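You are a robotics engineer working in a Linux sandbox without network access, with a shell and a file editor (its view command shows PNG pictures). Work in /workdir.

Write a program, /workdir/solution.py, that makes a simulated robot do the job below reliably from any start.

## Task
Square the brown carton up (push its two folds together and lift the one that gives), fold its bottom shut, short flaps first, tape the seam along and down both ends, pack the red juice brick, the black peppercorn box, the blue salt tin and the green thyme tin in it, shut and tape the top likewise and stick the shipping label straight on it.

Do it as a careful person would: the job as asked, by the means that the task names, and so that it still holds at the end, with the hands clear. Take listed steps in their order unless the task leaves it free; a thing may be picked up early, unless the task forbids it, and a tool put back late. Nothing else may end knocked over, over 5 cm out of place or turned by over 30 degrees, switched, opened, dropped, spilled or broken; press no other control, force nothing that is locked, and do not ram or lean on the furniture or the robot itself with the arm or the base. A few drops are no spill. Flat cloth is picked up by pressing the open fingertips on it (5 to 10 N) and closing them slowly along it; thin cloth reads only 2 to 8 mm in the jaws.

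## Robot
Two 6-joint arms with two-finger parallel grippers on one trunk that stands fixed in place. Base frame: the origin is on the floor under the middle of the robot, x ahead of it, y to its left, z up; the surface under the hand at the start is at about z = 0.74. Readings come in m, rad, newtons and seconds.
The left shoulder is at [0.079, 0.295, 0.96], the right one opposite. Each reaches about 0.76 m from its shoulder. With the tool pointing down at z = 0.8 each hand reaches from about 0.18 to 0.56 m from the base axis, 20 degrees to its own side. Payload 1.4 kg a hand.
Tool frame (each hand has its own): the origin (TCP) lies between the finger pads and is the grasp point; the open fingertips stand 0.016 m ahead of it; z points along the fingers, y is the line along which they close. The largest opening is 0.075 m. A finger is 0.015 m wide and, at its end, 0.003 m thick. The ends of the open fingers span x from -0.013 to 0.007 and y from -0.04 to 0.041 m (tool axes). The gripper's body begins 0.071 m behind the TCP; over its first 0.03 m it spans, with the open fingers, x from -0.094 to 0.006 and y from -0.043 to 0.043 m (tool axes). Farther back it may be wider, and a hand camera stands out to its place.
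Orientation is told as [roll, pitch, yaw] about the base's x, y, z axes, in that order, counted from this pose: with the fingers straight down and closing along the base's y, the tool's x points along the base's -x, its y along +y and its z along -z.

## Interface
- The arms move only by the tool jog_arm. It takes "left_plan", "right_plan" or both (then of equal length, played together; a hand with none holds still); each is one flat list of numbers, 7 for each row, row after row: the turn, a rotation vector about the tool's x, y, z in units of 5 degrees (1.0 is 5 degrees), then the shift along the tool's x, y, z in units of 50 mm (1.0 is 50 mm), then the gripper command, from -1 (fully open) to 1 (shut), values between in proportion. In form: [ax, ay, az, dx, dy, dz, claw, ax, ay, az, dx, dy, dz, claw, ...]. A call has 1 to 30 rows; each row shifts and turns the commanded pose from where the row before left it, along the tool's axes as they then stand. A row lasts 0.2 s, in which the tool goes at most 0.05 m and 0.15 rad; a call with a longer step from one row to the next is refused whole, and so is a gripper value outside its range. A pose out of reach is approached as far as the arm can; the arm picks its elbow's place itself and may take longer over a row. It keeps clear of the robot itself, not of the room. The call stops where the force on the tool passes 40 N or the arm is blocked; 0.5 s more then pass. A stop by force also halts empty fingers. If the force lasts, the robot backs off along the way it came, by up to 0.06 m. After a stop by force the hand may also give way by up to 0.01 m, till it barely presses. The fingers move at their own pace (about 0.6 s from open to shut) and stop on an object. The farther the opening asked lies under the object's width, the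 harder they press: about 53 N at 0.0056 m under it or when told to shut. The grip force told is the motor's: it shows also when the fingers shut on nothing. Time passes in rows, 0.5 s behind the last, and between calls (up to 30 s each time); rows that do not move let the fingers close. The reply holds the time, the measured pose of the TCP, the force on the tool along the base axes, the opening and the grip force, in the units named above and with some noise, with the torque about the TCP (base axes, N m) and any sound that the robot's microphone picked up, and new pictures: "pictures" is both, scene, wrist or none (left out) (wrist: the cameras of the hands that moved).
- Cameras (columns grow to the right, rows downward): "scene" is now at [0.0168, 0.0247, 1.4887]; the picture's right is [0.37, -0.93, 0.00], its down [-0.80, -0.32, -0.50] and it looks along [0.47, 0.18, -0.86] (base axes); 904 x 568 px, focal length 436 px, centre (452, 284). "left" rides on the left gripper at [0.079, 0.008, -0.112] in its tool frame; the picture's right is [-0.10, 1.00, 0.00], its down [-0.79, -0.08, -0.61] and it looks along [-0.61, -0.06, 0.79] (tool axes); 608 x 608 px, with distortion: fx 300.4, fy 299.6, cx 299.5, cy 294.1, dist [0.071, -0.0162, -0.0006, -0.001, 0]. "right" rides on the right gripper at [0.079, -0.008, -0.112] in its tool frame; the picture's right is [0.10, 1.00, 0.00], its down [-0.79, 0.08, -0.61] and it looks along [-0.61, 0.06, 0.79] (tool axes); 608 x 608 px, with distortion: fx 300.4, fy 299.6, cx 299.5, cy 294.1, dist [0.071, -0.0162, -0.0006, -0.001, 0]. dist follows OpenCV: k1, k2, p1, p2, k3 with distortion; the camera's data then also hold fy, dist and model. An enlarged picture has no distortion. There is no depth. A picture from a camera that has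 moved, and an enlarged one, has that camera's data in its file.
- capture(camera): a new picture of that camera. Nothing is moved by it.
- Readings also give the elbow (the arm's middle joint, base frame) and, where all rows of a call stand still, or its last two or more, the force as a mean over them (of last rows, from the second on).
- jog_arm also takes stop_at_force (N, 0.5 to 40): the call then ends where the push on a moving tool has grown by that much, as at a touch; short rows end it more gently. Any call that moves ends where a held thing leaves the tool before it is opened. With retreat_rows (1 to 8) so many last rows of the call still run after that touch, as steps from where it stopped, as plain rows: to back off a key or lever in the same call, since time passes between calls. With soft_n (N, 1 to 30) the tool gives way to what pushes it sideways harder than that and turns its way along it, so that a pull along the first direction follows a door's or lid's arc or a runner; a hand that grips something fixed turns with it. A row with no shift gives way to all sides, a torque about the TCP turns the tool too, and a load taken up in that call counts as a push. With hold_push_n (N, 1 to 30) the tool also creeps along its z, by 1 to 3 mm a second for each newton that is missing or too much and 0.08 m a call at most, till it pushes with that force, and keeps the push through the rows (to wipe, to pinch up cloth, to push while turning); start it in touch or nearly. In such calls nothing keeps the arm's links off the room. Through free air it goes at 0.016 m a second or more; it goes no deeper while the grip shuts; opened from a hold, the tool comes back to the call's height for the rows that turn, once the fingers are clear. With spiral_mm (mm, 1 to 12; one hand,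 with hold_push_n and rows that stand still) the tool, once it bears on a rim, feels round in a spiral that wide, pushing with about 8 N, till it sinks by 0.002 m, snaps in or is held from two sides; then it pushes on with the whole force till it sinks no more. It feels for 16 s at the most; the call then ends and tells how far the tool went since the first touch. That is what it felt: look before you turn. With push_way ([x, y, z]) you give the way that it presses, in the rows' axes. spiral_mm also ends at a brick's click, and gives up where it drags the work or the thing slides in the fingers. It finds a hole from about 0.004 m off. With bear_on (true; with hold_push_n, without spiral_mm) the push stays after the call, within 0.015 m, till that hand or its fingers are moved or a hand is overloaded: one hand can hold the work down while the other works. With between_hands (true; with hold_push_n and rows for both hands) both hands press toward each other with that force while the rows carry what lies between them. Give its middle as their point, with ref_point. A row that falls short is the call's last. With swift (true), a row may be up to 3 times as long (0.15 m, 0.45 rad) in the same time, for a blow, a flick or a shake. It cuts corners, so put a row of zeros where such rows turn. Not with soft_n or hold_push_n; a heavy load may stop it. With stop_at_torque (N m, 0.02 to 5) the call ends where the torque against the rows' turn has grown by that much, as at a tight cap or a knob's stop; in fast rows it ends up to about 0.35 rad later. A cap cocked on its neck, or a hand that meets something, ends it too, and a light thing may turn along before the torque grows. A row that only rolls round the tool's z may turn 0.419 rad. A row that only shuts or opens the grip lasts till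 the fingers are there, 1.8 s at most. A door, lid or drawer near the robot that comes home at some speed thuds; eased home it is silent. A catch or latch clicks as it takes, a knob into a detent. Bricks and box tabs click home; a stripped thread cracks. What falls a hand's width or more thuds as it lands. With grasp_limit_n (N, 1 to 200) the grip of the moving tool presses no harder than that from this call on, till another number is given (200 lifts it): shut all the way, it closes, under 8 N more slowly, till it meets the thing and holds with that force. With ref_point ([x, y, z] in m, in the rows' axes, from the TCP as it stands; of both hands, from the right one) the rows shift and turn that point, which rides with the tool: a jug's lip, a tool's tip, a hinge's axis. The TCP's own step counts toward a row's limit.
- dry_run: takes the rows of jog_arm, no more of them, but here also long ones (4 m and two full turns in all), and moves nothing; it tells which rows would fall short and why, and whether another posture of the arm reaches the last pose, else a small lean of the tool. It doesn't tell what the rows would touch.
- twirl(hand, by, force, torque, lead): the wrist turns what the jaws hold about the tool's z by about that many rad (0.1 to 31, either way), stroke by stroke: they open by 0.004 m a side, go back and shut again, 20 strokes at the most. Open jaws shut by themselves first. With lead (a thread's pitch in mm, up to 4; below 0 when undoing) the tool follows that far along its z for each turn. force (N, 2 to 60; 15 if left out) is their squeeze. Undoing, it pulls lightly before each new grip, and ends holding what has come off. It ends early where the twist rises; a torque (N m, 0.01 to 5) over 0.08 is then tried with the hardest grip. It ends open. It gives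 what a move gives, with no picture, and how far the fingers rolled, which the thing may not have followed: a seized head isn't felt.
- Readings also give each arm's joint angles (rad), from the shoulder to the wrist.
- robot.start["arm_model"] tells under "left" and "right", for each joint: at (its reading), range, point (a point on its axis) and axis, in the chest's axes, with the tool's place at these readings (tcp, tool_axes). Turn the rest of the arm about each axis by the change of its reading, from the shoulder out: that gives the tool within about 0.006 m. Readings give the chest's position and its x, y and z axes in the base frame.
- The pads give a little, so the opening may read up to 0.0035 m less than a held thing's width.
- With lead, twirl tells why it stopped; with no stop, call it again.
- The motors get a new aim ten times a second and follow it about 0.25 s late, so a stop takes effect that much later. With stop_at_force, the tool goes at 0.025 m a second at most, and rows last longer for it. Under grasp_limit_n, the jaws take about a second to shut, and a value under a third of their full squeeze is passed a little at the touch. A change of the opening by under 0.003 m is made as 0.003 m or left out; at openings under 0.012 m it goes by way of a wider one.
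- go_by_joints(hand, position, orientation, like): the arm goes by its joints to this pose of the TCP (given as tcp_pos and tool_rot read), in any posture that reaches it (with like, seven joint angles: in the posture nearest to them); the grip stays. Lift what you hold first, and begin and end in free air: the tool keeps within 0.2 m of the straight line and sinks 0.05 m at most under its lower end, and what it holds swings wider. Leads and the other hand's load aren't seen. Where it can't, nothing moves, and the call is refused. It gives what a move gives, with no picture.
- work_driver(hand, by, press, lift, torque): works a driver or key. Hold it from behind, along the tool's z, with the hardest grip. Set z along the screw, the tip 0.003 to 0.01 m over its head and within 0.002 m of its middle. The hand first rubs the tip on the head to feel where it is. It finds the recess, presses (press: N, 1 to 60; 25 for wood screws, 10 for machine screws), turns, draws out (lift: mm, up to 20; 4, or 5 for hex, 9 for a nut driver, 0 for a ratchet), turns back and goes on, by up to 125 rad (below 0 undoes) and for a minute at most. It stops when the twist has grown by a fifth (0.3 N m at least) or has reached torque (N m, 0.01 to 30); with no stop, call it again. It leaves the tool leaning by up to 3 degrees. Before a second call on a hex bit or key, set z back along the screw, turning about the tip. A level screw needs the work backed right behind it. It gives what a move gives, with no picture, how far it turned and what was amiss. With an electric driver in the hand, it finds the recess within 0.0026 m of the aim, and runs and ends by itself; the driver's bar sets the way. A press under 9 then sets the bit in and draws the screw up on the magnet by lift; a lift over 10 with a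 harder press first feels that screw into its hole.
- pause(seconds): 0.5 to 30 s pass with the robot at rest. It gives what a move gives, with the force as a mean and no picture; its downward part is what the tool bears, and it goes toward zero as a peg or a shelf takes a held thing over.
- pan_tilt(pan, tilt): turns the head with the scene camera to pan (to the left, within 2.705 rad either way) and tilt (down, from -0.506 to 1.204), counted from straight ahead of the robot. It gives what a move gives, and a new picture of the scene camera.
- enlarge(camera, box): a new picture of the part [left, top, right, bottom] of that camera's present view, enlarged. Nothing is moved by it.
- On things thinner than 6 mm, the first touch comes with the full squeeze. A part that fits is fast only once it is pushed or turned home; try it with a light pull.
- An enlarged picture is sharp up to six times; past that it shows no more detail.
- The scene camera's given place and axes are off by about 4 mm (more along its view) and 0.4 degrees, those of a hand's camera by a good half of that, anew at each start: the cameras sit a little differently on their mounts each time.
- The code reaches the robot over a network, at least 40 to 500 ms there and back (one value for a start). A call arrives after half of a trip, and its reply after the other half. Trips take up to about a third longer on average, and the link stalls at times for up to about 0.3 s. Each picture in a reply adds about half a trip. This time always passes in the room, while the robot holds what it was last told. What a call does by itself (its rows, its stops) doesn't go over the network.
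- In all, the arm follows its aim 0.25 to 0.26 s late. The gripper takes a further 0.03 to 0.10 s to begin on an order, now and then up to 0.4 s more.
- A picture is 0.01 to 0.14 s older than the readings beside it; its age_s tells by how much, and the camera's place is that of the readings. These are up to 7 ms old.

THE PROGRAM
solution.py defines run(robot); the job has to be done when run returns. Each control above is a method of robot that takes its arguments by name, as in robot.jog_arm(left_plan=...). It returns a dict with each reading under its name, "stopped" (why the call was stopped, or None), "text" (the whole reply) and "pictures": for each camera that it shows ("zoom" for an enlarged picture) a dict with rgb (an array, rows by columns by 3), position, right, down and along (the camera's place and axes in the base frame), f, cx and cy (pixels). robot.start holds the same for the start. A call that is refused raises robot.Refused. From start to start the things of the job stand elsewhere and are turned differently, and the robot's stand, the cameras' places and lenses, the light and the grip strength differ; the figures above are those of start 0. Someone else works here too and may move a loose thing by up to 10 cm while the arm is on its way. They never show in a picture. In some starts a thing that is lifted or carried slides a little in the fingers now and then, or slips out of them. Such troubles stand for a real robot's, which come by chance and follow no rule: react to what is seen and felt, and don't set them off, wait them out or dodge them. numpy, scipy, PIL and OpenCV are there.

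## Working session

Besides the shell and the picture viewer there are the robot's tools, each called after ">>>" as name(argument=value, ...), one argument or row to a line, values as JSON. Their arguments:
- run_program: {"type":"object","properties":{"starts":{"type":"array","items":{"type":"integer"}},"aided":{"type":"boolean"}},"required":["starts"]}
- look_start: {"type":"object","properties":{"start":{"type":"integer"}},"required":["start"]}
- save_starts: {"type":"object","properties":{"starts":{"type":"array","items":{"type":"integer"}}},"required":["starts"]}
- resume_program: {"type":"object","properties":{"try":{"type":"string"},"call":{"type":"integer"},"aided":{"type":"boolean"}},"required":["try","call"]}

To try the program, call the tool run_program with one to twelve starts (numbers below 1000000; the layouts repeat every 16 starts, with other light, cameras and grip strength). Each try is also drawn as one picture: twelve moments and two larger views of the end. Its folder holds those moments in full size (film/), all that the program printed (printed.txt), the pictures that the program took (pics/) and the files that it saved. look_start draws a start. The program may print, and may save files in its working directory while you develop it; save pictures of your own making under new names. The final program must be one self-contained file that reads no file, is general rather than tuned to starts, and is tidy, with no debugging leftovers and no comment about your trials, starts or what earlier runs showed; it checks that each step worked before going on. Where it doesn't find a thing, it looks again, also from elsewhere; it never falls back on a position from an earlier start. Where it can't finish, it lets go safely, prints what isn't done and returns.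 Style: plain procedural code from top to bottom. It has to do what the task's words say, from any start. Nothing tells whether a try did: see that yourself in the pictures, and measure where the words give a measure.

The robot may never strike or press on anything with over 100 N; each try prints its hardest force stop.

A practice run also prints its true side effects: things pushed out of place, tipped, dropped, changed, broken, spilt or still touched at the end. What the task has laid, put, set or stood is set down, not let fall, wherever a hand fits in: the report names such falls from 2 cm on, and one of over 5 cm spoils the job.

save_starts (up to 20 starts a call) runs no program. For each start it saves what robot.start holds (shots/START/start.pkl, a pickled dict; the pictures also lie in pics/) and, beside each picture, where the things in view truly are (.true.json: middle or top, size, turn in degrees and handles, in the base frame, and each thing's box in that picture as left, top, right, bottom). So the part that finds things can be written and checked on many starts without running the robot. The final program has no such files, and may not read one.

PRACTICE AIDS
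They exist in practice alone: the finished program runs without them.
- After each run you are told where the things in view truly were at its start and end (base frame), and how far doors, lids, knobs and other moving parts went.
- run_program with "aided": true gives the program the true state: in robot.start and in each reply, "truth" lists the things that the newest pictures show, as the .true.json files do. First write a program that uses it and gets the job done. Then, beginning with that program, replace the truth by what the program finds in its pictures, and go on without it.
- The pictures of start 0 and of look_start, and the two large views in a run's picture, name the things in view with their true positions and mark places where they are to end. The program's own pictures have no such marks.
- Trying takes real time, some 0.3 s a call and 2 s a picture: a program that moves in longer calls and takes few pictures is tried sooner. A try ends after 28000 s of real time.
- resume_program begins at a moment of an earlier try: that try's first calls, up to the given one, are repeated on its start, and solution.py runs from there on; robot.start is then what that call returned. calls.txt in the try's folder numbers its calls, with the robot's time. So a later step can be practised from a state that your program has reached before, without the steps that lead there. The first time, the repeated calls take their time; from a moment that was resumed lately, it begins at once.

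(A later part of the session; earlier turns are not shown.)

```bash
cd /workdir; cat src/f_fold.py
```

```text
# ---- carrying the carton by a flap
def upper_end(K): return int(K[2, 2] > 0)
def carton_path(K, goal):
    """The carton's frames on its way between two places, lifted only if it is to be tipped, and a rating of the room that it has."""
    shape = S['skew'], S['flaps']
    tipped = norm(K[2, :3] - goal[2, :3]) > 0.5; swung = [shifted(goal, sway * goal[:3, 1]) for sway in (-0.04, 0.04) if tipped and abs(goal[2, 2]) > 0.7]
    path = [K] + [shifted(resting(between(K, goal, t), *shape), (0.02 if tipped else 0.002) * Z) for t in np.linspace(0, 1, 7)] + [goal]
    return path, min([clearance(panels(T, *shape)) for T in path[2::2] + swung] + [inside(at(goal, CORNERS * V(0.065, 0.04, 0.03)))]) / 0.02
def landing(goal):
    """This frame for the carton, or one beside it that is wholly on the table if the carton is tipped on its way there."""
    tipped = norm(S['K'][2, :3] - goal[2, :3]) > 0.5
    return shifted(goal, tipped * max(0.005 - inside(at(goal, CORNERS * V(LENGTH, WIDTH, HEIGHT) / 2)), 0) * S['at']['table'][:3, 0])
def carry_ways(goal, end):
    """The best pinch of each hand on each flap of one end, for the carton's way to this frame."""
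    K = S['K']; skew, flaps = S['skew'], S['flaps']; goal = landing(goal); boards = panels(np.eye(4), skew, flaps); path, room = carton_path(K, goal)
    frames = np.array([K] + path + [goal]); moving = stages([(T, skew, flaps) for T in frames])
    for k in range(4 + 4 * end, 8 + 4 * end):
        F, half = boards[k]
        def way(*how):
            T = pinch(half[0], *how); back = shifted(T, -0.05 * T[:3, 2])
            return F @ np.array([back] + [T] * len(path) + [back])
        options = ways(way, (1, -1), (45, 60, 30, 75, 15, 90, 0, 105, -15), (0, 0.025, 0.05), (1, -1))
        for hand in HANDS:
            poses, rating = pick(hand, frames, options, 0.012, width=0.03, skip=['arm'], carton=moving[:k] + moving[k + 1:])
            yield poses, min(room, rating) - 0.1 * (flaps[end, k % 4] > -20 * D) - 0.3 * (flaps[end, k % 4] > 15 * D), hand
def move_carton(goal, end):
    """Pinch a flap of one end, and carry the carton to this frame."""
    (near, grip, *way, down, off), _, hand = best(max(carry_ways(goal, end), key=lambda w: w[1]))[0]
    P('  move', hand, np.round(goal[:3, 3], 3), round(heading(goal[:3, 0]) / D), round(_, 2))  # dev
    pinch_flap(hand, near, grip); go(hand, *way); feel_flap(hand); go(hand, down, speed=0.05); servo(hand, down, limit=5); jaws(hand, 0.03)
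    loc(np.eye(4), 'down')  # dev
    set_carton(landing(goal), S['skew'], S['flaps']); go(hand, off, speed=0.06)
def bring(goal, slack=1):
    """Bring the standing carton into this frame, unless it is there within so many times the usual."""
    def there(k=1): return S['K'][2, 2] * goal[2, 2] > 0.7 and norm((S['K'] - goal)[:3, 3]) < 0.02 * k and norm((S['K'] - goal)[:3, 0]) < 7 * D * k
    if not there(slack): persist(lambda: move_carton(goal, upper_end(goal)), lambda: measure(4, 6) and there(), 4)
def work(step, done, strict=False):
    """Do a step on the standing carton, which is first brought back to its spot if it has drifted far, or if a try has failed."""
    tries = iter(((2, 0), (0.6, -0.7), (1, -0.7), (1, -0.7)))
    def placed_step():
        slack, least = next(tries); attempt(bring, S['spot'], slack); S['least'] = least; step()
    persist(placed_step, done, 4, strict)
def standing(x, y, turn, end):
    """The frame of the carton standing with this end up."""
    return resting(frame(rz(turn) @ rx(np.pi * (1 - end)), V(x, y, 1)), S['skew'], S['flaps'])
# ---- folding the flaps of the upper end
def hinge(K, i, way=1):
    """The frame at the middle of an upper flap's hinge: z up, and x inward, or outward for the other way."""
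    T, half = panels(K, S['skew'])[i]
    return frame(rz(heading(-way * T[:3, 2])), T[:3, 3] + half[1] * Z)
def on_flap(angle, pitch, roll, camera, side, r, width):
    """The pose, in a hinge's frame, in which the outer finger's pad bears on the flap at this angle; the fingers lean inward by pitch, along the hinge by roll."""
    R = ry(-pitch * D) @ rx(roll * D) @ aim_axes(0, 0, camera * D)
    return frame(R, r * V(np.sin(angle), 0, np.cos(angle)) + BOARD / 2 * V(-np.cos(angle), 0, np.sin(angle)) + side * Y + np.sign(R[0, 1]) * R[:, 1] * width / 2)
def sweep(hand, K, i, states, width, r, pitches, rolls, sides, other=None, away=V(-0.04, 0, 0.07), sense=1, room=0.008):
    """The best way for this hand's outer pad to follow an upper flap through these states of the flaps, and its rating."""
    angles = np.array([sense * f[upper_end(K), i] for f in states]); angles[0] -= 9 * D
    def way(pitch, roll, side, camera):
        T = [on_flap(a, p, roll, camera, side, r, width) for a, p in zip(angles, np.interp(angles, angles[[0, -1]], pitch))]
        return [shifted(T[0], V(-0.03, 0, 0.015))] + T + [shifted(T[-1], away)]
    moving = stages([(K, S['skew'], f) for f in [states[0], *states, states[-1]]])
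    return pick(hand, hinge(K, i, sense), ways(way, pitches, rolls, sides, (90, -90)), room, width=width, touch=['carton'], tips=12, skip=['arm'] * (other is None), carton=moving,
                other=None if other is None else ik(OTHER[hand], other)[0])
def sides(K, flaps): return sorted(flaps, key=lambda i: -hinge(K, i)[1, 3])
def states(flaps, end, which, *rows): return [turned(flaps, end, dict(zip(which, np.array(row) * D))) for row in rows]
def follow(K, jobs, steps, hold=None, sense=1):
    """Let each hand lead its flap through these states, harder while it lags; a job is the flap, the way, the jaws' opening and the force."""
    end = upper_end(K)
    for k, f in enumerate(steps):
        inward = {hand: hinge(K, i, sense)[:3, :3] @ V(np.cos(f[end, i]), 0, -sense * np.sin(f[end, i])) for hand, (i, *_) in jobs.items()}; more = dict.fromkeys(jobs, 0)
        for _ in range(4):
            aims = {}
            for hand, (i, W, width, force) in jobs.items():
                F = inward[hand] * (min(force, 1 + 2 * k) + more[hand]); aims[hand] = bear(hand, W[k + 1], F, -np.sign(W[k + 1][:3, 1] @ inward[hand]) * Y * width / 2)
                if hold is not None: aims[OTHER[hand]] = bear(OTHER[hand], hold, -F * V(1, 1, 0) - 7 * Z)
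            play(aims, 0.07)
            loc(K, 'fold')  # dev
            lags = {hand: dot(W[k + 1][:3, 3] - tip(hand), inward[hand]) for hand, (_, W, *_) in jobs.items()}
            if max(lags.values()) < 0.012: break
            more = {hand: more[hand] + 3 * (lags[hand] > 0.012) for hand in jobs}
        if max(lags.values()) > 0.02: raise Failed('a flap is stuck')
def long_flaps(end, degrees): return some_flaps(end, (0, 2), degrees)
def ends(K): return sorted((1, 3), key=lambda i: hinge(K, i)[0, 3])
ROLLS = (0, 15, -15, 30, -30, 45, -45)
# How a pinched short flap goes on under the outer finger from half shut: its angle, the fingers' pitch and their opening.
PRESSES = [[(angle, -54 + (last + 54) * part, width) for angle, part, width in ((64, 0.33, 0.018), (76, 0.67, 0.028), (88, 1, 0.035))] for last in (0, -15, -30)]
def crease_way(hand, K, flaps, i, other=None):
    """The best way for this hand to pinch an upper flap and turn it halfway in, and then to press a short flap down or to leave a long one."""
    end = upper_end(K); short = i % 2; first = [(a, -a, 0) for a in np.linspace(min(flaps[end, i] / D, 45), 54 if short else 58, 5 + 3 * (flaps[end, i] < -20 * D))]
    endings = PRESSES if short else [[(last, -last, 0)] for last in (74, 70, 66, 62)]
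    def clear_of(T): return shifted(T, 0.042 * unit(unit(T[:3, 3] * V(1, 0, 1)) - T[:3, 2] / 2))
    def way(roll, side, camera, k):
        T = [on_flap(angle * D, pitch, roll, camera, side, 0.056, width) for angle, pitch, width in first + endings[k]]
        return [clear_of(T[0])] + T + [shifted(T[-1], V(-0.02, 0, 0.075)) if short else clear_of(T[-1])]
    moving = stages([(K, S['skew'], turned(flaps, end, {i: angle * D})) for angle, *_ in [first[0], *first, *endings[0], [42 if short else 66]]])
    rolls, sides = (ROLLS + (60, -60), (0, 0.02, -0.02, 0.04, -0.04)) if short else ((70, -70, 65, -65, 60, -60, 50, -50, 40, -40), (0.088, -0.088, 0.078, -0.078))
    poses, prices, which = ways(way, rolls, sides, (90, -90), range(len(endings))); options = poses, prices + (not short) * 0.0012 * (np.arange(len(poses)) % 4), which
    return pick(hand, hinge(K, i), options, 0.012, width=0.035 if short else 0.01, touch=['carton'], tips=12, skip=['arm'] * (other is None), other=other, carton=moving)
def pinch_flap(hand, near, grip, width=0.04): travel(hand, near, width); go(hand, grip, speed=0.06); servo(hand, grip, limit=4); grab_flap(hand)
def turn_flap(hand, i, way, lever):
    """Turn a pinched upper flap along this way, pressing the carton on the table so far inward of the hinge."""
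    for T in way:
        point = at(inv(T), at(hinge(S['K'], i), lever, 0, 0)); force = min(7, 0.16 / np.abs(give(hand, ik(hand, T)[0], Z, point)).max())
        if attempt(push, hand, T, -force * Z, point=point): push(hand, T, -0.6 * force * Z, point=point)
        feel_flap(hand)
        loc(S['K'], 'turn')  # dev
def press_down(hand, T, forces, **kw):
    """Press the fingertips down to this pose, harder while they stay above it."""
    for force in forces:
        push(hand, T, -force * Z, **kw)
        loc(S['K'], 'press')  # dev
        if tip(hand)[2] - T[2, 3] < 0.007: return
def set_flaps(angles): set_carton(S['K'], S['skew'], turned(S['flaps'], upper_end(S['K']), {i: a * D for i, a in angles.items()}))
def crease(i):
    """Fold a short upper flap in with one hand, and let it spring back to about half shut."""
    way, _, hand = best(max([(*crease_way(hand, S['K'], S['flaps'], i), hand) for hand in HANDS], key=lambda w: w[1]))[0]
    pinch_flap(hand, *way[:2]); turn_flap(hand, i, way[2:-4], 0.04)
    for T, (_, _, width) in zip(way[-4:-1], PRESSES[0]): press_down(hand, T, (5, 8, 11), widths={hand: width})
    play({hand: bear(hand, way[-2:-5:-1])}, 0.08); go(hand, way[-1]); set_flaps({i: 45})
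def pressing_way(K, i, r, steps, L):
    """The right hand's way over a long flap, onto it at r from its hinge, down with it and off it, through five states of the flaps and clear of these poses of the left hand."""
    angle = steps[0][upper_end(K), i]; on, flat = r * V(np.sin(angle), 0, np.cos(angle)) + 0.002 * Z, V(r, 0, 0.002)
    def way(side, lean, toward, camera): return [tool(lean, toward, camera, p + side * Y) for p in (on + 0.035 * Z, on, flat, flat, V(r - 0.02, 0, 0.07))]
    options = ways(way, (0, 0.025, -0.025, 0.05, -0.05), (8, 18, 28), range(0, 360, 45), (0, 90, 180, -90))
    return pick('right', hinge(K, i), options, 0.012, width=0, touch=['carton'], other=ik('left', L)[0], carton=stages([(K, S['skew'], f) for f in steps]))
def long_flap_ways(K, flaps, i, other=None):
    """The left hand's way to turn a long flap halfway in, and the right hand's ways to press it flat and, before that, to hold the opposite one down if it is folded."""
    end = upper_end(K); k = (i + 2) % 4; now, opposite = flaps[end, [i, k]] / D
    L, rating = crease_way('left', K, turned(flaps, end, {k: 80 * D} if opposite > 20 else {}), i, other); yield L, rating
    last = np.arccos(unit(at(inv(hinge(K, i)), L[-2][:3, 3]) * V(1, 0, 1))[2]) / D
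    yield pressing_way(K, i, 0.056, states(flaps, end, [i], [last], [last], [90], [90], [44]), L[-2:])
    if opposite > 20: yield pressing_way(K, k, 0.046, states(flaps, end, (i, k), (now, opposite), (now, opposite), (now, 90), (last, 90), (last, 60)), L[1:-1:2])
def press_on(R, force):
    travel('right', R[0], 0); servo('right', between(R[0], R[1], 0.6)); push('right', R[1], -force * Z)
def press_off(R): play({'right': bear('right', R[[1, -1]], np.outer((-2, 0), Z))}, 0.06)
def fold_long_flap(i, L, R, opposite=None, leave=None):
    """Turn a long flap halfway in with the left hand; let the right hand leave the flaps that it holds, and press this one flat."""
    lever = 0.02 if S['flaps'][upper_end(S['K']), i] < -20 * D else 0.05; pinch_flap('left', *L[:2])
    if opposite is not None: press_on(opposite, 1); push('right', between(*opposite[1:3], 0.6), -5 * Z); press_down('right', opposite[2], (9, 12))
    turn_flap('left', i, L[2:-2], lever); set_flaps({i: 58})
    if leave is not None: go('right', leave)
    turn_flap('left', i, L[-2:-1], lever); set_flaps({i: 66})
    if opposite is not None: press_off(opposite)
    press_on(R, 6)
    loc(S['K'], 'both')  # dev
    push('left', L[-2], 0 * Z); jaws('left', 0.014); go('left', L[-1]); press_down('right', R[2], (13, 17, 21)); press_off(R); set_flaps({i: 44, 1: 87, 3: 87})
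def locking_ways(K, flaps):
    """The right hand's way down with the far short flap, the left hand's with the near one, and the ways with the left long flap."""
    end = upper_end(K); near, far = ends(K); long = sides(K, (0, 2))[0]; a, b = flaps[end, [near, far]] / D
    steps = states(flaps, end, (near, far), (a, b), (65, b + 3), (80, b + 10), (92, 68), (92, 82), (92, 92))
    way = np.sign(hinge(K, far)[:3, 1] @ hinge(K, long)[:3, 0]); later = states(steps[-1], end, [long], [20], [40], [60])
    R, rating = sweep('right', K, far, steps + later, 0.075, 0.067, [(p, 0) for p in (0, -15)], -way * V(20, 25, 15), way * V(0.034, 0.028), away=0.1 * Z, room=0.004); yield R, rating, steps
    yield sweep('left', K, near, steps, 0.03, 0.05, [(p, p) for p in (45, 55, 35)], ROLLS, way * V(0.012, 0.022), R[4:7])
    yield from long_flap_ways(K, steps[-1], long, ik('right', R[-2:])[0])
def lock_short_flaps():
    """Hold both short flaps down with the right hand's open fingers, and fold the left long flap over them."""
    K = S['K']; near, far = ends(K); (R, _, steps), (L, _), (turn, _), (press, _) = best(*locking_ways(K, S['flaps']))
    travel('right', R[0], 0.075); travel('left', L[0], 0.03); servo('right', R[1])
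    follow(K, {'left': (near, L, 0.03, 5), 'right': (far, R, 0.075, 3)}, steps)
    push('right', R[-2], -4 * Z); go('left', L[-1]); set_carton(K, S['skew'], steps[-1])
    loc(K, 'held')  # dev
    fold_long_flap(sides(K, (0, 2))[0], turn, press, leave=R[-1])
def folded(i, least=30):
    end = upper_end(S['K'])
    return measure(3, some_flaps(end, [i], 12)) and S['flaps'][end, i] > least * D
def shut_long_flaps():
    """Fold each long flap that still stands too steep to be caught for taping."""
    for i in sides(S['K'], (0, 2)):
        if S['flaps'][upper_end(S['K']), i] < 36 * D: work(lambda: fold_long_flap(i, *[way for way, _ in best(*long_flap_ways(S['K'], S['flaps'], i))]), lambda: folded(i, 36))
def shut_end():
    """Fold the upper end shut, short flaps first."""
    end = upper_end(S['K']); left = sides(S['K'], (0, 2))[0]
    for i in ends(S['K']): work(lambda: crease(i), lambda: folded(i))
    mark('creased%d' % end)  # dev
    work(lock_short_flaps, lambda: folded(left) and S['flaps'][end, [1, 3]].min() > 75 * D)
    mark('locked%d' % end)  # dev
    shut_long_flaps()
# ---- turning the carton over
def clasp(side, way, along):
    """A pose in the carton's frame with the open fingertips on a long wall; the fingers slant a little toward a heading in that wall."""
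    z = V(np.cos(way * D), 0, np.sin(way * D)) * np.sin(14 * D) - side * np.cos(14 * D) * Y
    return frame(axes(z, side * Y), V(along, side * (WIDTH / 2 + BOARD + 0.001), 0.01))
def tipping_ways(spot):
    """The carton's way to this place, and on over its far end; and each hand's best clasp for that."""
    K = S['K']; ahead = np.sign(K[0, 0]); square = frame(rz(heading(spot[:3, 0]) - heading(ahead * K[:3, 0])) @ K[:3, :3], V(*spot[:2, 3], K[2, 3]))
    path, room = carton_path(square, resting(square @ frame(ry(-ahead * 90 * D), 0 * Z), S['skew'], S['flaps'])); yield path[-1], room
    for hand, side in zip(HANDS, np.sign(K[1, 1]) * V(1, -1)):
        def way(toward):
            T = clasp(side, toward, -0.03 * ahead); back = shifted(T, side * 0.03 * Y); W = [G @ T for G in path]
            return [frame(W[0][:3, :3], at(K, p[:3, 3])) for p in (back, T)] + W + [path[-1] @ back]
        yield pick(hand, np.eye(4), ways(way, range(0, 360, 10)), 0.012, width=0.04, skip=['arm', 'carton'])
def tip_over():
    """Take the carton between both hands by its long walls, and lay it on its far end."""
    places = list(itertools.product(np.arange(0.37, 0.52, 0.03), (0, 0.02, -0.02), V(0, 3, -3, 6, -6) * D))
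    spot, rating = make_room(lambda T: (r for _, r in tipping_ways(T)), [place(*p) for p in places], [norm(V(x - 0.43, y)) + abs(t) / 2 for x, y, t in places])
    (goal, _), (L, _), (R, _) = best(*tipping_ways(spot))
    P('  tip', np.round(spot[:2, 3], 3), rating)  # dev
    def hold(k, force, speed=0.08):
        F = force * unit((L[k] - R[k])[:3, 3]); play({'left': bear('left', L[k], -F), 'right': bear('right', R[k], F)}, speed)
        loc(np.eye(4), k)  # dev
    travel('left', L[0], 0.04); travel('right', R[0], 0.04)
    for hand, W in zip(HANDS, (L, R)): servo(hand, between(W[0], W[1], 0.5))
    hold(1, 5, 0.03); hold(2, 6, 0.04); hold(2, 9)
    if abs(norm(tip('left') - tip('right')) - WIDTH - 2 * BOARD) > 0.015: raise Failed('the carton is not between the hands')
    for k in range(3, len(L) - 1): hold(k, 9)
    hold(-2, 0, 0.03); play({'left': bear('left', L[-1]), 'right': bear('right', R[-1])}, 0.06)
    set_carton(goal, S['skew'], S['flaps'])
```

```bash
cd /workdir; cat src/b_see.py src/h_pack.py
```

```text
# ---- pictures
CYLINDER = np.array([level(a * D) + z * Z for a in range(0, 360, 20) for z in (-1, 1)])
HUES = {'white': V(0, 0, 0.2), 'bright': V(0.4, 0.4, 0.2), 'grey': V(-0.9, 0, 1.2), 'red': V(0.18, -0.24, 0), 'green': V(-0.16, 0.38, -0.32), 'blue': V(-0.36, 0, 0.28)}
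def solids(boxes, form=CORNERS): return [(T, form * half) for T, half in boxes]
def camera_frame(p): return frame(Rotation.from_matrix(np.column_stack([p['right'], p['down'], p['along']])).as_matrix(), p['position'])
def picture(p):
    """A picture freed of distortion, with its camera's frame and matrix."""
    M = np.array([[p['f'], 0, p['cx']], [0, p.get('fy', p['f']), p['cy']], [0, 0, 1]]); rgb = np.asarray(p['rgb'], np.uint8)
    if 'dist' in p: rgb = cv2.undistort(rgb, M, np.array(p['dist'], float))
    return {'rgb': rgb.astype(np.float32), 'T': camera_frame(p), 'M': M, 'hidden': np.zeros(rgb.shape[:2], np.uint8)}
def pixel(pic, P, T=None):
    p = at(inv(pic['T'] if T is None else T), P) @ pic['M'].T
    return p[..., :2] / np.maximum(p[..., 2:], 1e-3)
def sample(image, uv, border=0):
    uv = np.asarray(np.clip(uv, -1e4, 1e4), np.float32); flat = uv.reshape(len(uv), -1, 2)
    return cv2.remap(image, flat[..., 0], flat[..., 1], cv2.INTER_LINEAR, borderValue=border).reshape(uv.shape[:-1] + image.shape[2:])
def paint(pic, bodies):
    """The mask of what these convex bodies cover."""
    mask = np.zeros(pic['hidden'].shape, np.uint8)
    for T, points in bodies:
        P = at(T, points); P = P[at(inv(pic['T']), P)[:, 2] > 0.01]
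        if len(P): cv2.fillConvexPoly(mask, cv2.convexHull(np.clip(pixel(pic, P) * 8, -1e5, 1e5).astype(np.int32)), 1, shift=3)
    return mask
def hide(pic, P, r):
    """Mark what these balls hide."""
    for c, radius in zip(at(inv(pic['T']), P), r):
        if c[2] < 0.3 * norm(c) or norm(c) < 1.05 * radius: continue
        rim = (c + CYLINDER[::2, :2] @ axes(c, Y)[:, :2].T * radius / np.sqrt(1 - radius ** 2 / dot(c, c))) @ pic['M'].T
        if rim[:, 2].min() > 0.002: cv2.fillConvexPoly(pic['hidden'], (rim[:, :2] / rim[:, 2:]).astype(np.int32), 1)
def view(camera, p):
    """A picture with its camera's corrected place, and what the robot itself hides in it."""
    pic = picture(p); pic['told'] = pic['T']
    if camera == 'scene': pic['T'] = pic['T'] @ nudge(S['head'])
    else:
        pic['q'] = joints(camera); pic['T'] = pose(camera) @ inv(reading(camera)) @ pic['T'] @ nudge(S['fix'][camera][18:])
        pic['hidden'][max(0, int(p['cy'] + 0.42 * p['f'])):] = 1
    for hand in HANDS:
        P, r = balls(hand, joints(hand), opening(hand)); n = 2 * len(FINGER) if hand == camera else None
        hide(pic, P[:n], r[:n] + (0.003 if hand == camera else 0.008))
        if hand != camera: hide(pic, BASE[hand] + np.outer((-0.04, 0.02, 0.08), Z), [0.055] * 3)
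    for T, half in S['things']['plate']: pic['hidden'] |= paint(pic, [(T, GRID * (half + 0.004) + z * half * Z) for z in (-1, 1)])
    pic['hidden'][:5] = pic['hidden'][-5:] = pic['hidden'][:, :5] = pic['hidden'][:, -5:] = 1
    return pic
def look(camera): return view(camera, call('capture', camera=camera)['pictures'][camera])
def turn_head(pan, tilt=1.0):
    pic = view('scene', call('pan_tilt', pan=pan, tilt=tilt)['pictures']['scene']); S['eye'] = {k: pic[k] for k in ('T', 'M')}
    return pic
def close_up(point, half):
    """A picture from the head, enlarged to this many metres round the point."""
    size = V(*S['size']); r = half * S['eye']['M'][0, 0] / norm(point - S['eye']['T'][:3, 3])
    if (np.abs(pixel(S['eye'], point) - size / 2) + r > size / 2).any(): turn_head(heading(point))
    r = size * min(r / size[1], 0.5)
    u = np.clip(pixel(S['eye'], point), r, size - r)
    return view('scene', call('enlarge', camera='scene', box=[int(a) for a in np.r_[u - r, u + r]])['pictures']['zoom'])
def tone(pic, name):
    """How strongly each pixel shows this colour; the print on the items is filled in."""
    if name not in pic:
        c = cv2.GaussianBlur(pic['rgb'], (0, 0), 0.8) + 10; size = int(0.006 * pic['M'][0, 0] / (pic['T'][2, 3] - TABLE)) * 2 + 1
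        image = np.float32(-0.2 * np.log(c.max(-1)) if name == 'black' else c @ V(1, 0, -1) / c.sum(-1) if name == 'brown' else np.log(c) @ HUES[name])
        pic[name] = image if name in ('brown', 'white', 'bright', 'grey') else cv2.morphologyEx(image, cv2.MORPH_CLOSE, cv2.getStructuringElement(cv2.MORPH_ELLIPSE, (size, size)))
    return pic[name]
def outline(pic, bodies, step=4):
    """Points on the bodies' common outline: whose they are, where on it, the outward direction in the picture, and their pixels."""
    whose, local, normal, uv = [], [], [], []
    for k, (T, points) in enumerate(bodies):
        c = pixel(pic, at(T, points)); ring = cv2.convexHull(c.astype(np.float32), returnPoints=False)[:, 0]
        for i, j in zip(ring, np.roll(ring, -1)):
            n = min(int(norm(c[j] - c[i]) / step + 0.5), 150)
            if not n: continue
            p = points[i] + (points[j] - points[i]) * ((np.arange(n) + 0.5) / n)[:, None]
            whose += [k] * n; local.append(p); uv.append(pixel(pic, at(T, p))); normal += [unit((c[j] - c[i])[::-1] * (1, -1))] * n
    if not whose: return np.zeros(0, int), np.zeros((0, 3)), np.zeros((0, 2)), np.zeros((0, 2))
    whose, local, normal, uv = np.array(whose), np.vstack(local), np.array(normal), np.vstack(uv)
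    mask = paint(pic, bodies); rim = cv2.findContours(cv2.morphologyEx(mask, cv2.MORPH_CLOSE, np.ones((7, 7))), cv2.RETR_EXTERNAL, cv2.CHAIN_APPROX_SIMPLE)[0]
    mask = cv2.drawContours(mask, rim, -1, 1, cv2.FILLED).astype(np.float32)
    free = (sample(mask, uv + 2 * normal) + sample(mask, uv + 6 * normal) < 0.3) & (sample(mask, uv - 4 * normal) > 0.5)
    return whose[free], local[free], normal[free], uv[free]
def edges(pic, image, uv, normal, reach):
    """Where, along each normal, the image steps down; by how much; and whether that line is in plain view."""
    w = max(2, reach // 4); t = np.arange(-reach - w, reach + w + 1.0)
    lines = uv[:, None] + t[:, None] * normal[:, None]
    run = np.cumsum(sample(image, lines), 1)
    fall = (2 * run[:, w:-w] - run[:, :-2 * w] - run[:, 2 * w:]) / w
    i = (fall * np.exp(-0.3 * (t[w:-w] / reach) ** 2))[:, 1:-1].argmax(1) + 1; k = np.arange(len(uv))
    a, b, c = fall[k, i - 1], fall[k, i], fall[k, i + 1]
    off = t[w + i] + 0.5 + np.clip(0.5 * (a - c) / np.minimum(a - 2 * b + c, -1e-6), -1, 1)
    return off, b, sample(pic['hidden'].astype(np.float32), lines, 1).max(1) < 0.5
def solve(misfit, x, spread, scale, times=3):
    """Robust least squares with a pull toward zero; spread is each unknown's likely size."""
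    for _ in range(times):
        r = misfit(x); J = np.column_stack([misfit(x + 1e-3 * s * e) - r for s, e in zip(spread, np.eye(len(x)))]) / 1e-3
        w = 1 / (1 + (r / scale) ** 2) ** 2 / scale ** 2
        x = x - spread * np.linalg.solve(J.T @ (J * w[:, None]) + np.eye(len(x)), J.T @ (w * r) + x / spread)
    return x
def fit_outline(pics, colour, shape, x, spread, reaches, camera=lambda x, pic: pic['T'], part=0.85):
    """Fit the unknowns x so that the outline of the bodies shape(x) lies on the edges of this colour; gives the share of it that does."""
    for reach in reaches:
        seen, strength, bodies, count, whole = [], [], shape(x), 0, 0
        for pic in pics:
            moved = dict(pic, T=camera(x, pic)); whose, local, normal, uv = outline(moved, bodies)
            if not len(uv): continue
            off, fall, clear = edges(pic, tone(pic, colour), uv, normal, reach); ok = clear & (fall > 0.03); count += clear.sum(); whole = max(whole, len(uv))
            seen.append((pic, whose[ok], local[ok], normal[ok], dot(uv[ok], normal[ok]) + off[ok])); strength += list(np.minimum(fall[ok] / 0.07, 1))
        if count < 12: return x, 0
        def misfit(x):
            T = np.array([b[0] for b in shape(x)])
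            return np.concatenate([dot(pixel(pic, (T[k, :3, :3] @ p[..., None])[..., 0] + T[k, :3, 3], camera(x, pic)), n) - goal for pic, k, p, n, goal in seen])
        x = solve(misfit, x, spread, reach / 2.5)
    return x, dot(np.abs(misfit(x)) < reach / 2, strength) / max(count, part * whole)
def slid(T, x):
    """A frame turned about the upright through its origin by x[2], and shifted by x[0] and x[1]."""
    return frame(rz(x[2]) @ T[:3, :3], T[:3, 3] + V(x[0], x[1], 0))
def scan(pics, colour, plates, spots, turns, margin):
    """The few frames, at these spots and turns, in which this colour best steps down across the rims of these plates."""
    rim = GRID[np.abs(GRID).max(1) > 0.99]; rim = np.vstack([rim, rim * np.where(np.abs(rim) < 1, 0.6, 1)])
    inner, outer = [np.vstack([at(T, rim * np.maximum(half + m, half / 4)) for T, half in plates]) for m in (-margin, margin)]
    score, seen = np.zeros((2, len(turns), len(spots)))
    for pic in pics:
        image = np.where(pic['hidden'], np.nan, cv2.GaussianBlur(tone(pic, colour), (0, 0), 1.5)).astype(np.float32)
        for k, turn in enumerate(turns):
            a, b = [sample(image, pixel(pic, spots[:, None] + P @ rz(turn).T), np.nan) for P in (inner, outer)]
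            score[k] += np.nan_to_num(np.clip(a - b, -0.05, 0.3)).sum(1); seen[k] += np.isfinite(a - b).sum(1)
    best = []; score /= np.sqrt(seen + 1)
    for _ in range(3):
        k, i = np.unravel_index(score.argmax(), score.shape); best.append(frame(rz(turns[k]), spots[i])); score[:, norm(spots - spots[i]) < 5 * margin] = -1
    return best
def refine(pics, colour, bodies, T, slack, part=0.85):
    """The frame near T in which the outline of these bodies fits the pictures, and the share of it that does."""
    pixels = max(pic['M'][0, 0] / norm(pic['T'][:3, 3] - T[:3, 3]) for pic in pics); size = max(norm(at(B, points)).max() for B, points in bodies)
    x, share = fit_outline(pics, colour, lambda x: [(slid(T, x) @ B, points) for B, points in bodies], np.zeros(3), V(slack, slack, slack / size) * 2, np.geomspace(max(slack * pixels, 6), max(0.004 * pixels, 4), 4).astype(int), part=part)
    return slid(T, x), share
def spread_over(T, half, step):
    """Points that cover this level rectangle."""
    return at(T, np.array(list(itertools.product(np.arange(-half[0], half[0], step), np.arange(-half[1], half[1], step), [0]))))
# ---- packing
FLOOR = TABLE + 2 * BOARD + 0.001
SLOTS = {'red juice brick': (-0.05, 0.034), 'black peppercorn box': (-0.05, -0.034), 'blue salt tin': (0.035, 0.034), 'green thyme tin': (0.035, -0.034)}
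def bending_ways(K, flaps, i, angle):
    boards = panels(K, S['skew'], flaps); F, half = boards.pop(8 + (i + 2) % 4); sense = np.sign(angle)
    steps = [turned(flaps, 1, {i: a}) for a in np.linspace(flaps[1, i], angle * D, 9)]
    def way(*how):
        T = pinch(half[0], *how)
        return [shifted(T, -0.05 * T[:3, 2]), T]
    R, rating = pick('right', F, ways(way, (1, -1), (120, 105, 135), half[0] - V(0.012, 0.027), (1, -1)), 0.012, width=0.03, skip=['arm'], carton=boards); yield R, rating, steps
    pitches = [(p, q) for p in (55, 45) for q in (40, 50)] if sense > 0 else [(p, q) for p in (0, -10, -20, -30) for q in (-20, -30)]
    L, rating = sweep('left', K, i, steps, 0.02 + 0.015 * (sense > 0), 0.058, pitches, ROLLS, (0, -0.02, 0.02), R, V(-0.04, 0, 0.13) if i % 2 else V(0, 0, 0.09), sense); yield L, rating, steps
def bend_flap(i, angle):
    """Hold the carton by the opposite top flap, and bend this one to this angle, from which it springs back."""
    K = S['K']; ((above, hold), _, steps), (L, _, _) = best(*bending_ways(K, S['flaps'], i, angle))
    pinch_flap('right', above, hold)
    width, force = (0.035, 3) if angle > 0 else (0.02, 5 if i % 2 else 7)
    travel('left', L[0], width); follow(K, {'left': (i, L, width, force)}, steps, hold, np.sign(angle))
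    go('left', L[-3], L[-4], L[-5], L[-1]); push('right', hold, 0 * Z); jaws('right', 0.03); go('right', above)
    set_carton(K, S['skew'], turned(steps[-1], 1, {i: min(angle, 0) / 2 * D}))
def bend(i, angle):
    work(lambda: bend_flap(i, angle), lambda: measure(1, some_flaps(1, [i], 10)) and (S['flaps'][1, i] < -25 * D if angle < 0 else S['flaps'][1, i] > -15 * D))
def item_grip(half, grasp, turn=0):
    """The hand's pose in an item's frame: the jaws close along its y, on its upper part."""
    lean, along, twist = grasp
    return frame(rz(turn * D), 0 * Z) @ tool(lean, twist, 180, (half[0] - half[1]) * along, 0, half[2] - 0.017)
def item_balls(half): return np.column_stack([np.vstack([CORNERS, CORNERS[::2] * V(1, 0, 1), CORNERS[::2] * V(0, 1, 1)]) * (half - 0.006), np.full(16, 0.006)])
def jaws_for(half): return min(2 * half[1] + 0.022, 0.075)
# A grasp is the fingers' lean, their place along the item and their twist; the awkward ones only serve to move an item.
GRASPS = [(lean, 0.5, 0) for lean in (0, 8, 15, 22, -8, 32)]
AWKWARD = [(lean, along, twist) for twist in (0, 14, -14) for along in (0.5, -1) for lean in (-24, 15, 28, 40)]
def taking_way(name, G, grasp):
    """The best way down onto this item in this frame, by this grasp."""
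    half = S['things'][name][0][1]; turns = range(0, 360, 20) if abs(half[0] - half[1]) < 0.001 else (0, 180)
    return pick('left', G, ways(lambda t: [shifted(item_grip(half, grasp, t), z * Z) for z in (0.08, 0)], turns), 0.008, width=jaws_for(half), skip=[name])
def take_item(name, grasp):
    G, half = S['things'][name][0]; (_, grip), _ = best(taking_way(name, G, grasp))[0]
    take('left', name, inv(G) @ grip, jaws_for(half), 2 * half[1], 10); carry('left', inv(item_grip(half, grasp)), item_balls(half)); S['load']['left'] = Z, 0 * Z
    go('left', shifted(pose('left'), 0.08 * Z))
# About where the carton will stand open for packing.
PACKING = place(0.44, -0.03, 160 * D) @ offset(0, 0, HEIGHT / 2 + BOARD)
def handy(name, G):
    """How well an item in this frame can be taken while the carton stands open for packing."""
    things = S['things']; S['things'] = dict(things, carton=panels(PACKING, 90 * D, V((90, 90, 90, 90), (-45, -52, 0, 0)) * D))
    rating = min(box_gap(b, G[:3, 3]) for b in S['things']['carton']) / 0.08, max(taking_way(name, G, grasp)[1] for grasp in GRASPS); S['things'] = things
    return min(rating)
def clear_items():
    """Move the items that the carton would be in the way of later on."""
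    for name in ITEMS:
        if handy(name, S['things'][name][0][0]) < 0.5: move_item(name, PACKING)
def move_item(name, work):
    """Set an item down on a free spot, far from the place of the work."""
    def carry_item():
        locate(name); G, half = S['things'][name][0]; grasp = search(lambda a: [taking_way(name, G, a)[1]], GRASPS + AWKWARD, np.arange(len(GRASPS + AWKWARD)) * 0.01)[0]
        def rate(T):
            yield min(inside(T[:3, 3]) - 0.04, clearance([(shifted(T, half[2] * Z), half), (T, half)], name) - 0.015) / 0.02
            yield taking_way(name, T, grasp)[1]
            yield handy(name, T)
        spots = [frame(rz(heading(p - BASE['left']) + turn), p) for turn in (0, 0.6, -0.6)[:1 + 2 * int(half[0] > half[1])] for p in spread_over(S['at']['table'] @ offset(0, 0, half[2]), TOP[1], 0.025) if 0.22 < norm((p - BASE['left'])[:2]) < 0.52 and p[0] > 0.2]
        goal = search(rate, spots, [0.5 - min(norm((T - work)[:2, 3]), 0.5) for T in spots])[0]; (_, down), _ = best(taking_way(name, goal, grasp))[0]
        P('  item', name, np.round(G[:2, 3], 3), np.round(goal[:2, 3], 3), grasp)  # dev
        take_item(name, grasp); S['taken']['left'] = name, down @ inv(S['taken']['left'][2]) @ S['taken']['left'][1], down; put_back('left')
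    def seen():
        park(); locate(name)
        return True
    persist(carry_item, seen, strict=True)
def plan_room(rate, choices, prices):
    """The best choice, its rating, and the items that have to be moved for it, if that helps much."""
    choice, rating = search(rate, choices, prices); items = {name: S['things'].pop(name) for name in ITEMS if name in S['things'] and rating < 0.75}; in_the_way = []
    other, better = search(rate, choices, prices) if items else (choice, rating)
    if better > rating + 0.25:
        choice, rating = other, better
        for name in items:
            S['things'][name] = items[name]
            if search(rate, [choice], [0])[1] < rating - 0.15: in_the_way.append(name); del S['things'][name]
    S['things'].update(items)
    return choice, rating, in_the_way
def make_room(rate, choices, prices):
    """The best of these frames for the carton and its rating, with the items moved out of its way."""
    choice, rating, in_the_way = plan_room(rate, choices, prices)
    for name in in_the_way: move_item(name, choice)
    return choice, rating
def packing_ways(name, grasp):
    """The best way to take this item by this grasp, and to set it into the carton."""
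    G, half = S['things'][name][0]; K = S['K']; grip = item_grip(half, grasp)
    yield taking_way(name, G, grasp)
    def way(tilt, pitch, turn, du, lean):
        T = frame(rx(tilt * D) @ ry(pitch * D) @ rz(turn * D), V(*SLOTS[name], FLOOR - TABLE + half[2] + 0.015) + du * X) @ grip; entry, mouth = tool(lean, 0, 180, -0.06, 0, 0.215), tool(lean, 0, 180, -0.02, 0, 0.16)
        over = shifted(T, V(0, -T[1, 2] * 0.03, 0.04))
        return [entry, mouth, between(mouth, over, 0.6), over, T]
    options = ways(way, np.sign(SLOTS[name][1]) * V(12, 17, 22), (0, 6, -6, 12), (0, 10, -10), (0, 0.006, -0.006), (15, 25)); carry('left', inv(grip), item_balls(half))
    rated = pick('left', place(*K[:2, 3], heading(np.sign(K[0, 0]) * K[:3, 0])), options, 0.01, width=2 * half[1] + 0.008, skip=[name]); carry('left', None, None)
    yield rated
def put_in(name):
    """Take an item gently with the left hand, and set it down in its corner of the carton."""
    def plan(): return search(lambda a: (r for _, r in packing_ways(name, a)), GRASPS, np.arange(len(GRASPS)) * 0.02)
    def lower():
        go('left', way[1]); servo('left', way[1], 1); go('left', *way[2:4], speed=0.08); servo('left', way[3], limit=6)
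        go('left', way[4], speed=0.05); push('left', shifted(way[4], -0.012 * Z), -3 * Z); T = pose('left') @ inv(item_grip(half, grasp))
        loc(np.eye(4), name)  # dev
        if T[2, 3] > FLOOR + half[2] + 0.022 or opening('left') < half[1]: raise Failed('the %s does not get to the bottom' % name)
        release('left', 2 * half[1] + 0.01); S['packed'].append(name)
        S['things'].setdefault('packed', []).append(box(frame(rz(heading(T[:3, 0])), V(*T[:2, 3], FLOOR + half[2])), *2 * half))
        P('   item', TR.get(name), np.round(T[:3, 3], 3))  # dev
    locate(name); grasp, rating = plan()
    if rating < 0.5 and rating < max(list(packing_ways(name, a))[1][1] for a in GRASPS) - 0.25: move_item(name, S['K']); grasp, rating = plan()
    _, (way, _) = best(*packing_ways(name, grasp)); half = S['things'][name][0][1]
    take_item(name, grasp); travel('left', way[0], speed=0.15); trouble = attempt(lower)
    go('left', *[T for T in way[:0:-1] if T[2, 3] > tip('left')[2] - 0.015], way[0])
    if trouble: raise Failed(trouble)
def pack():
    """Spread the top flaps that are in the way, put the items in, and raise the near flap again."""
    near = ends(S['K'])[0]; S['packed'] = []
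    bend(sides(S['K'], (0, 2))[0], -85); bend(near, -110)
    mark('spread')  # dev
    for name in SLOTS: work(lambda: put_in(name), lambda: measure() and name in S['packed'])
    del S['things']['packed']
    mark('filled')  # dev
    bend(near, 55)
```

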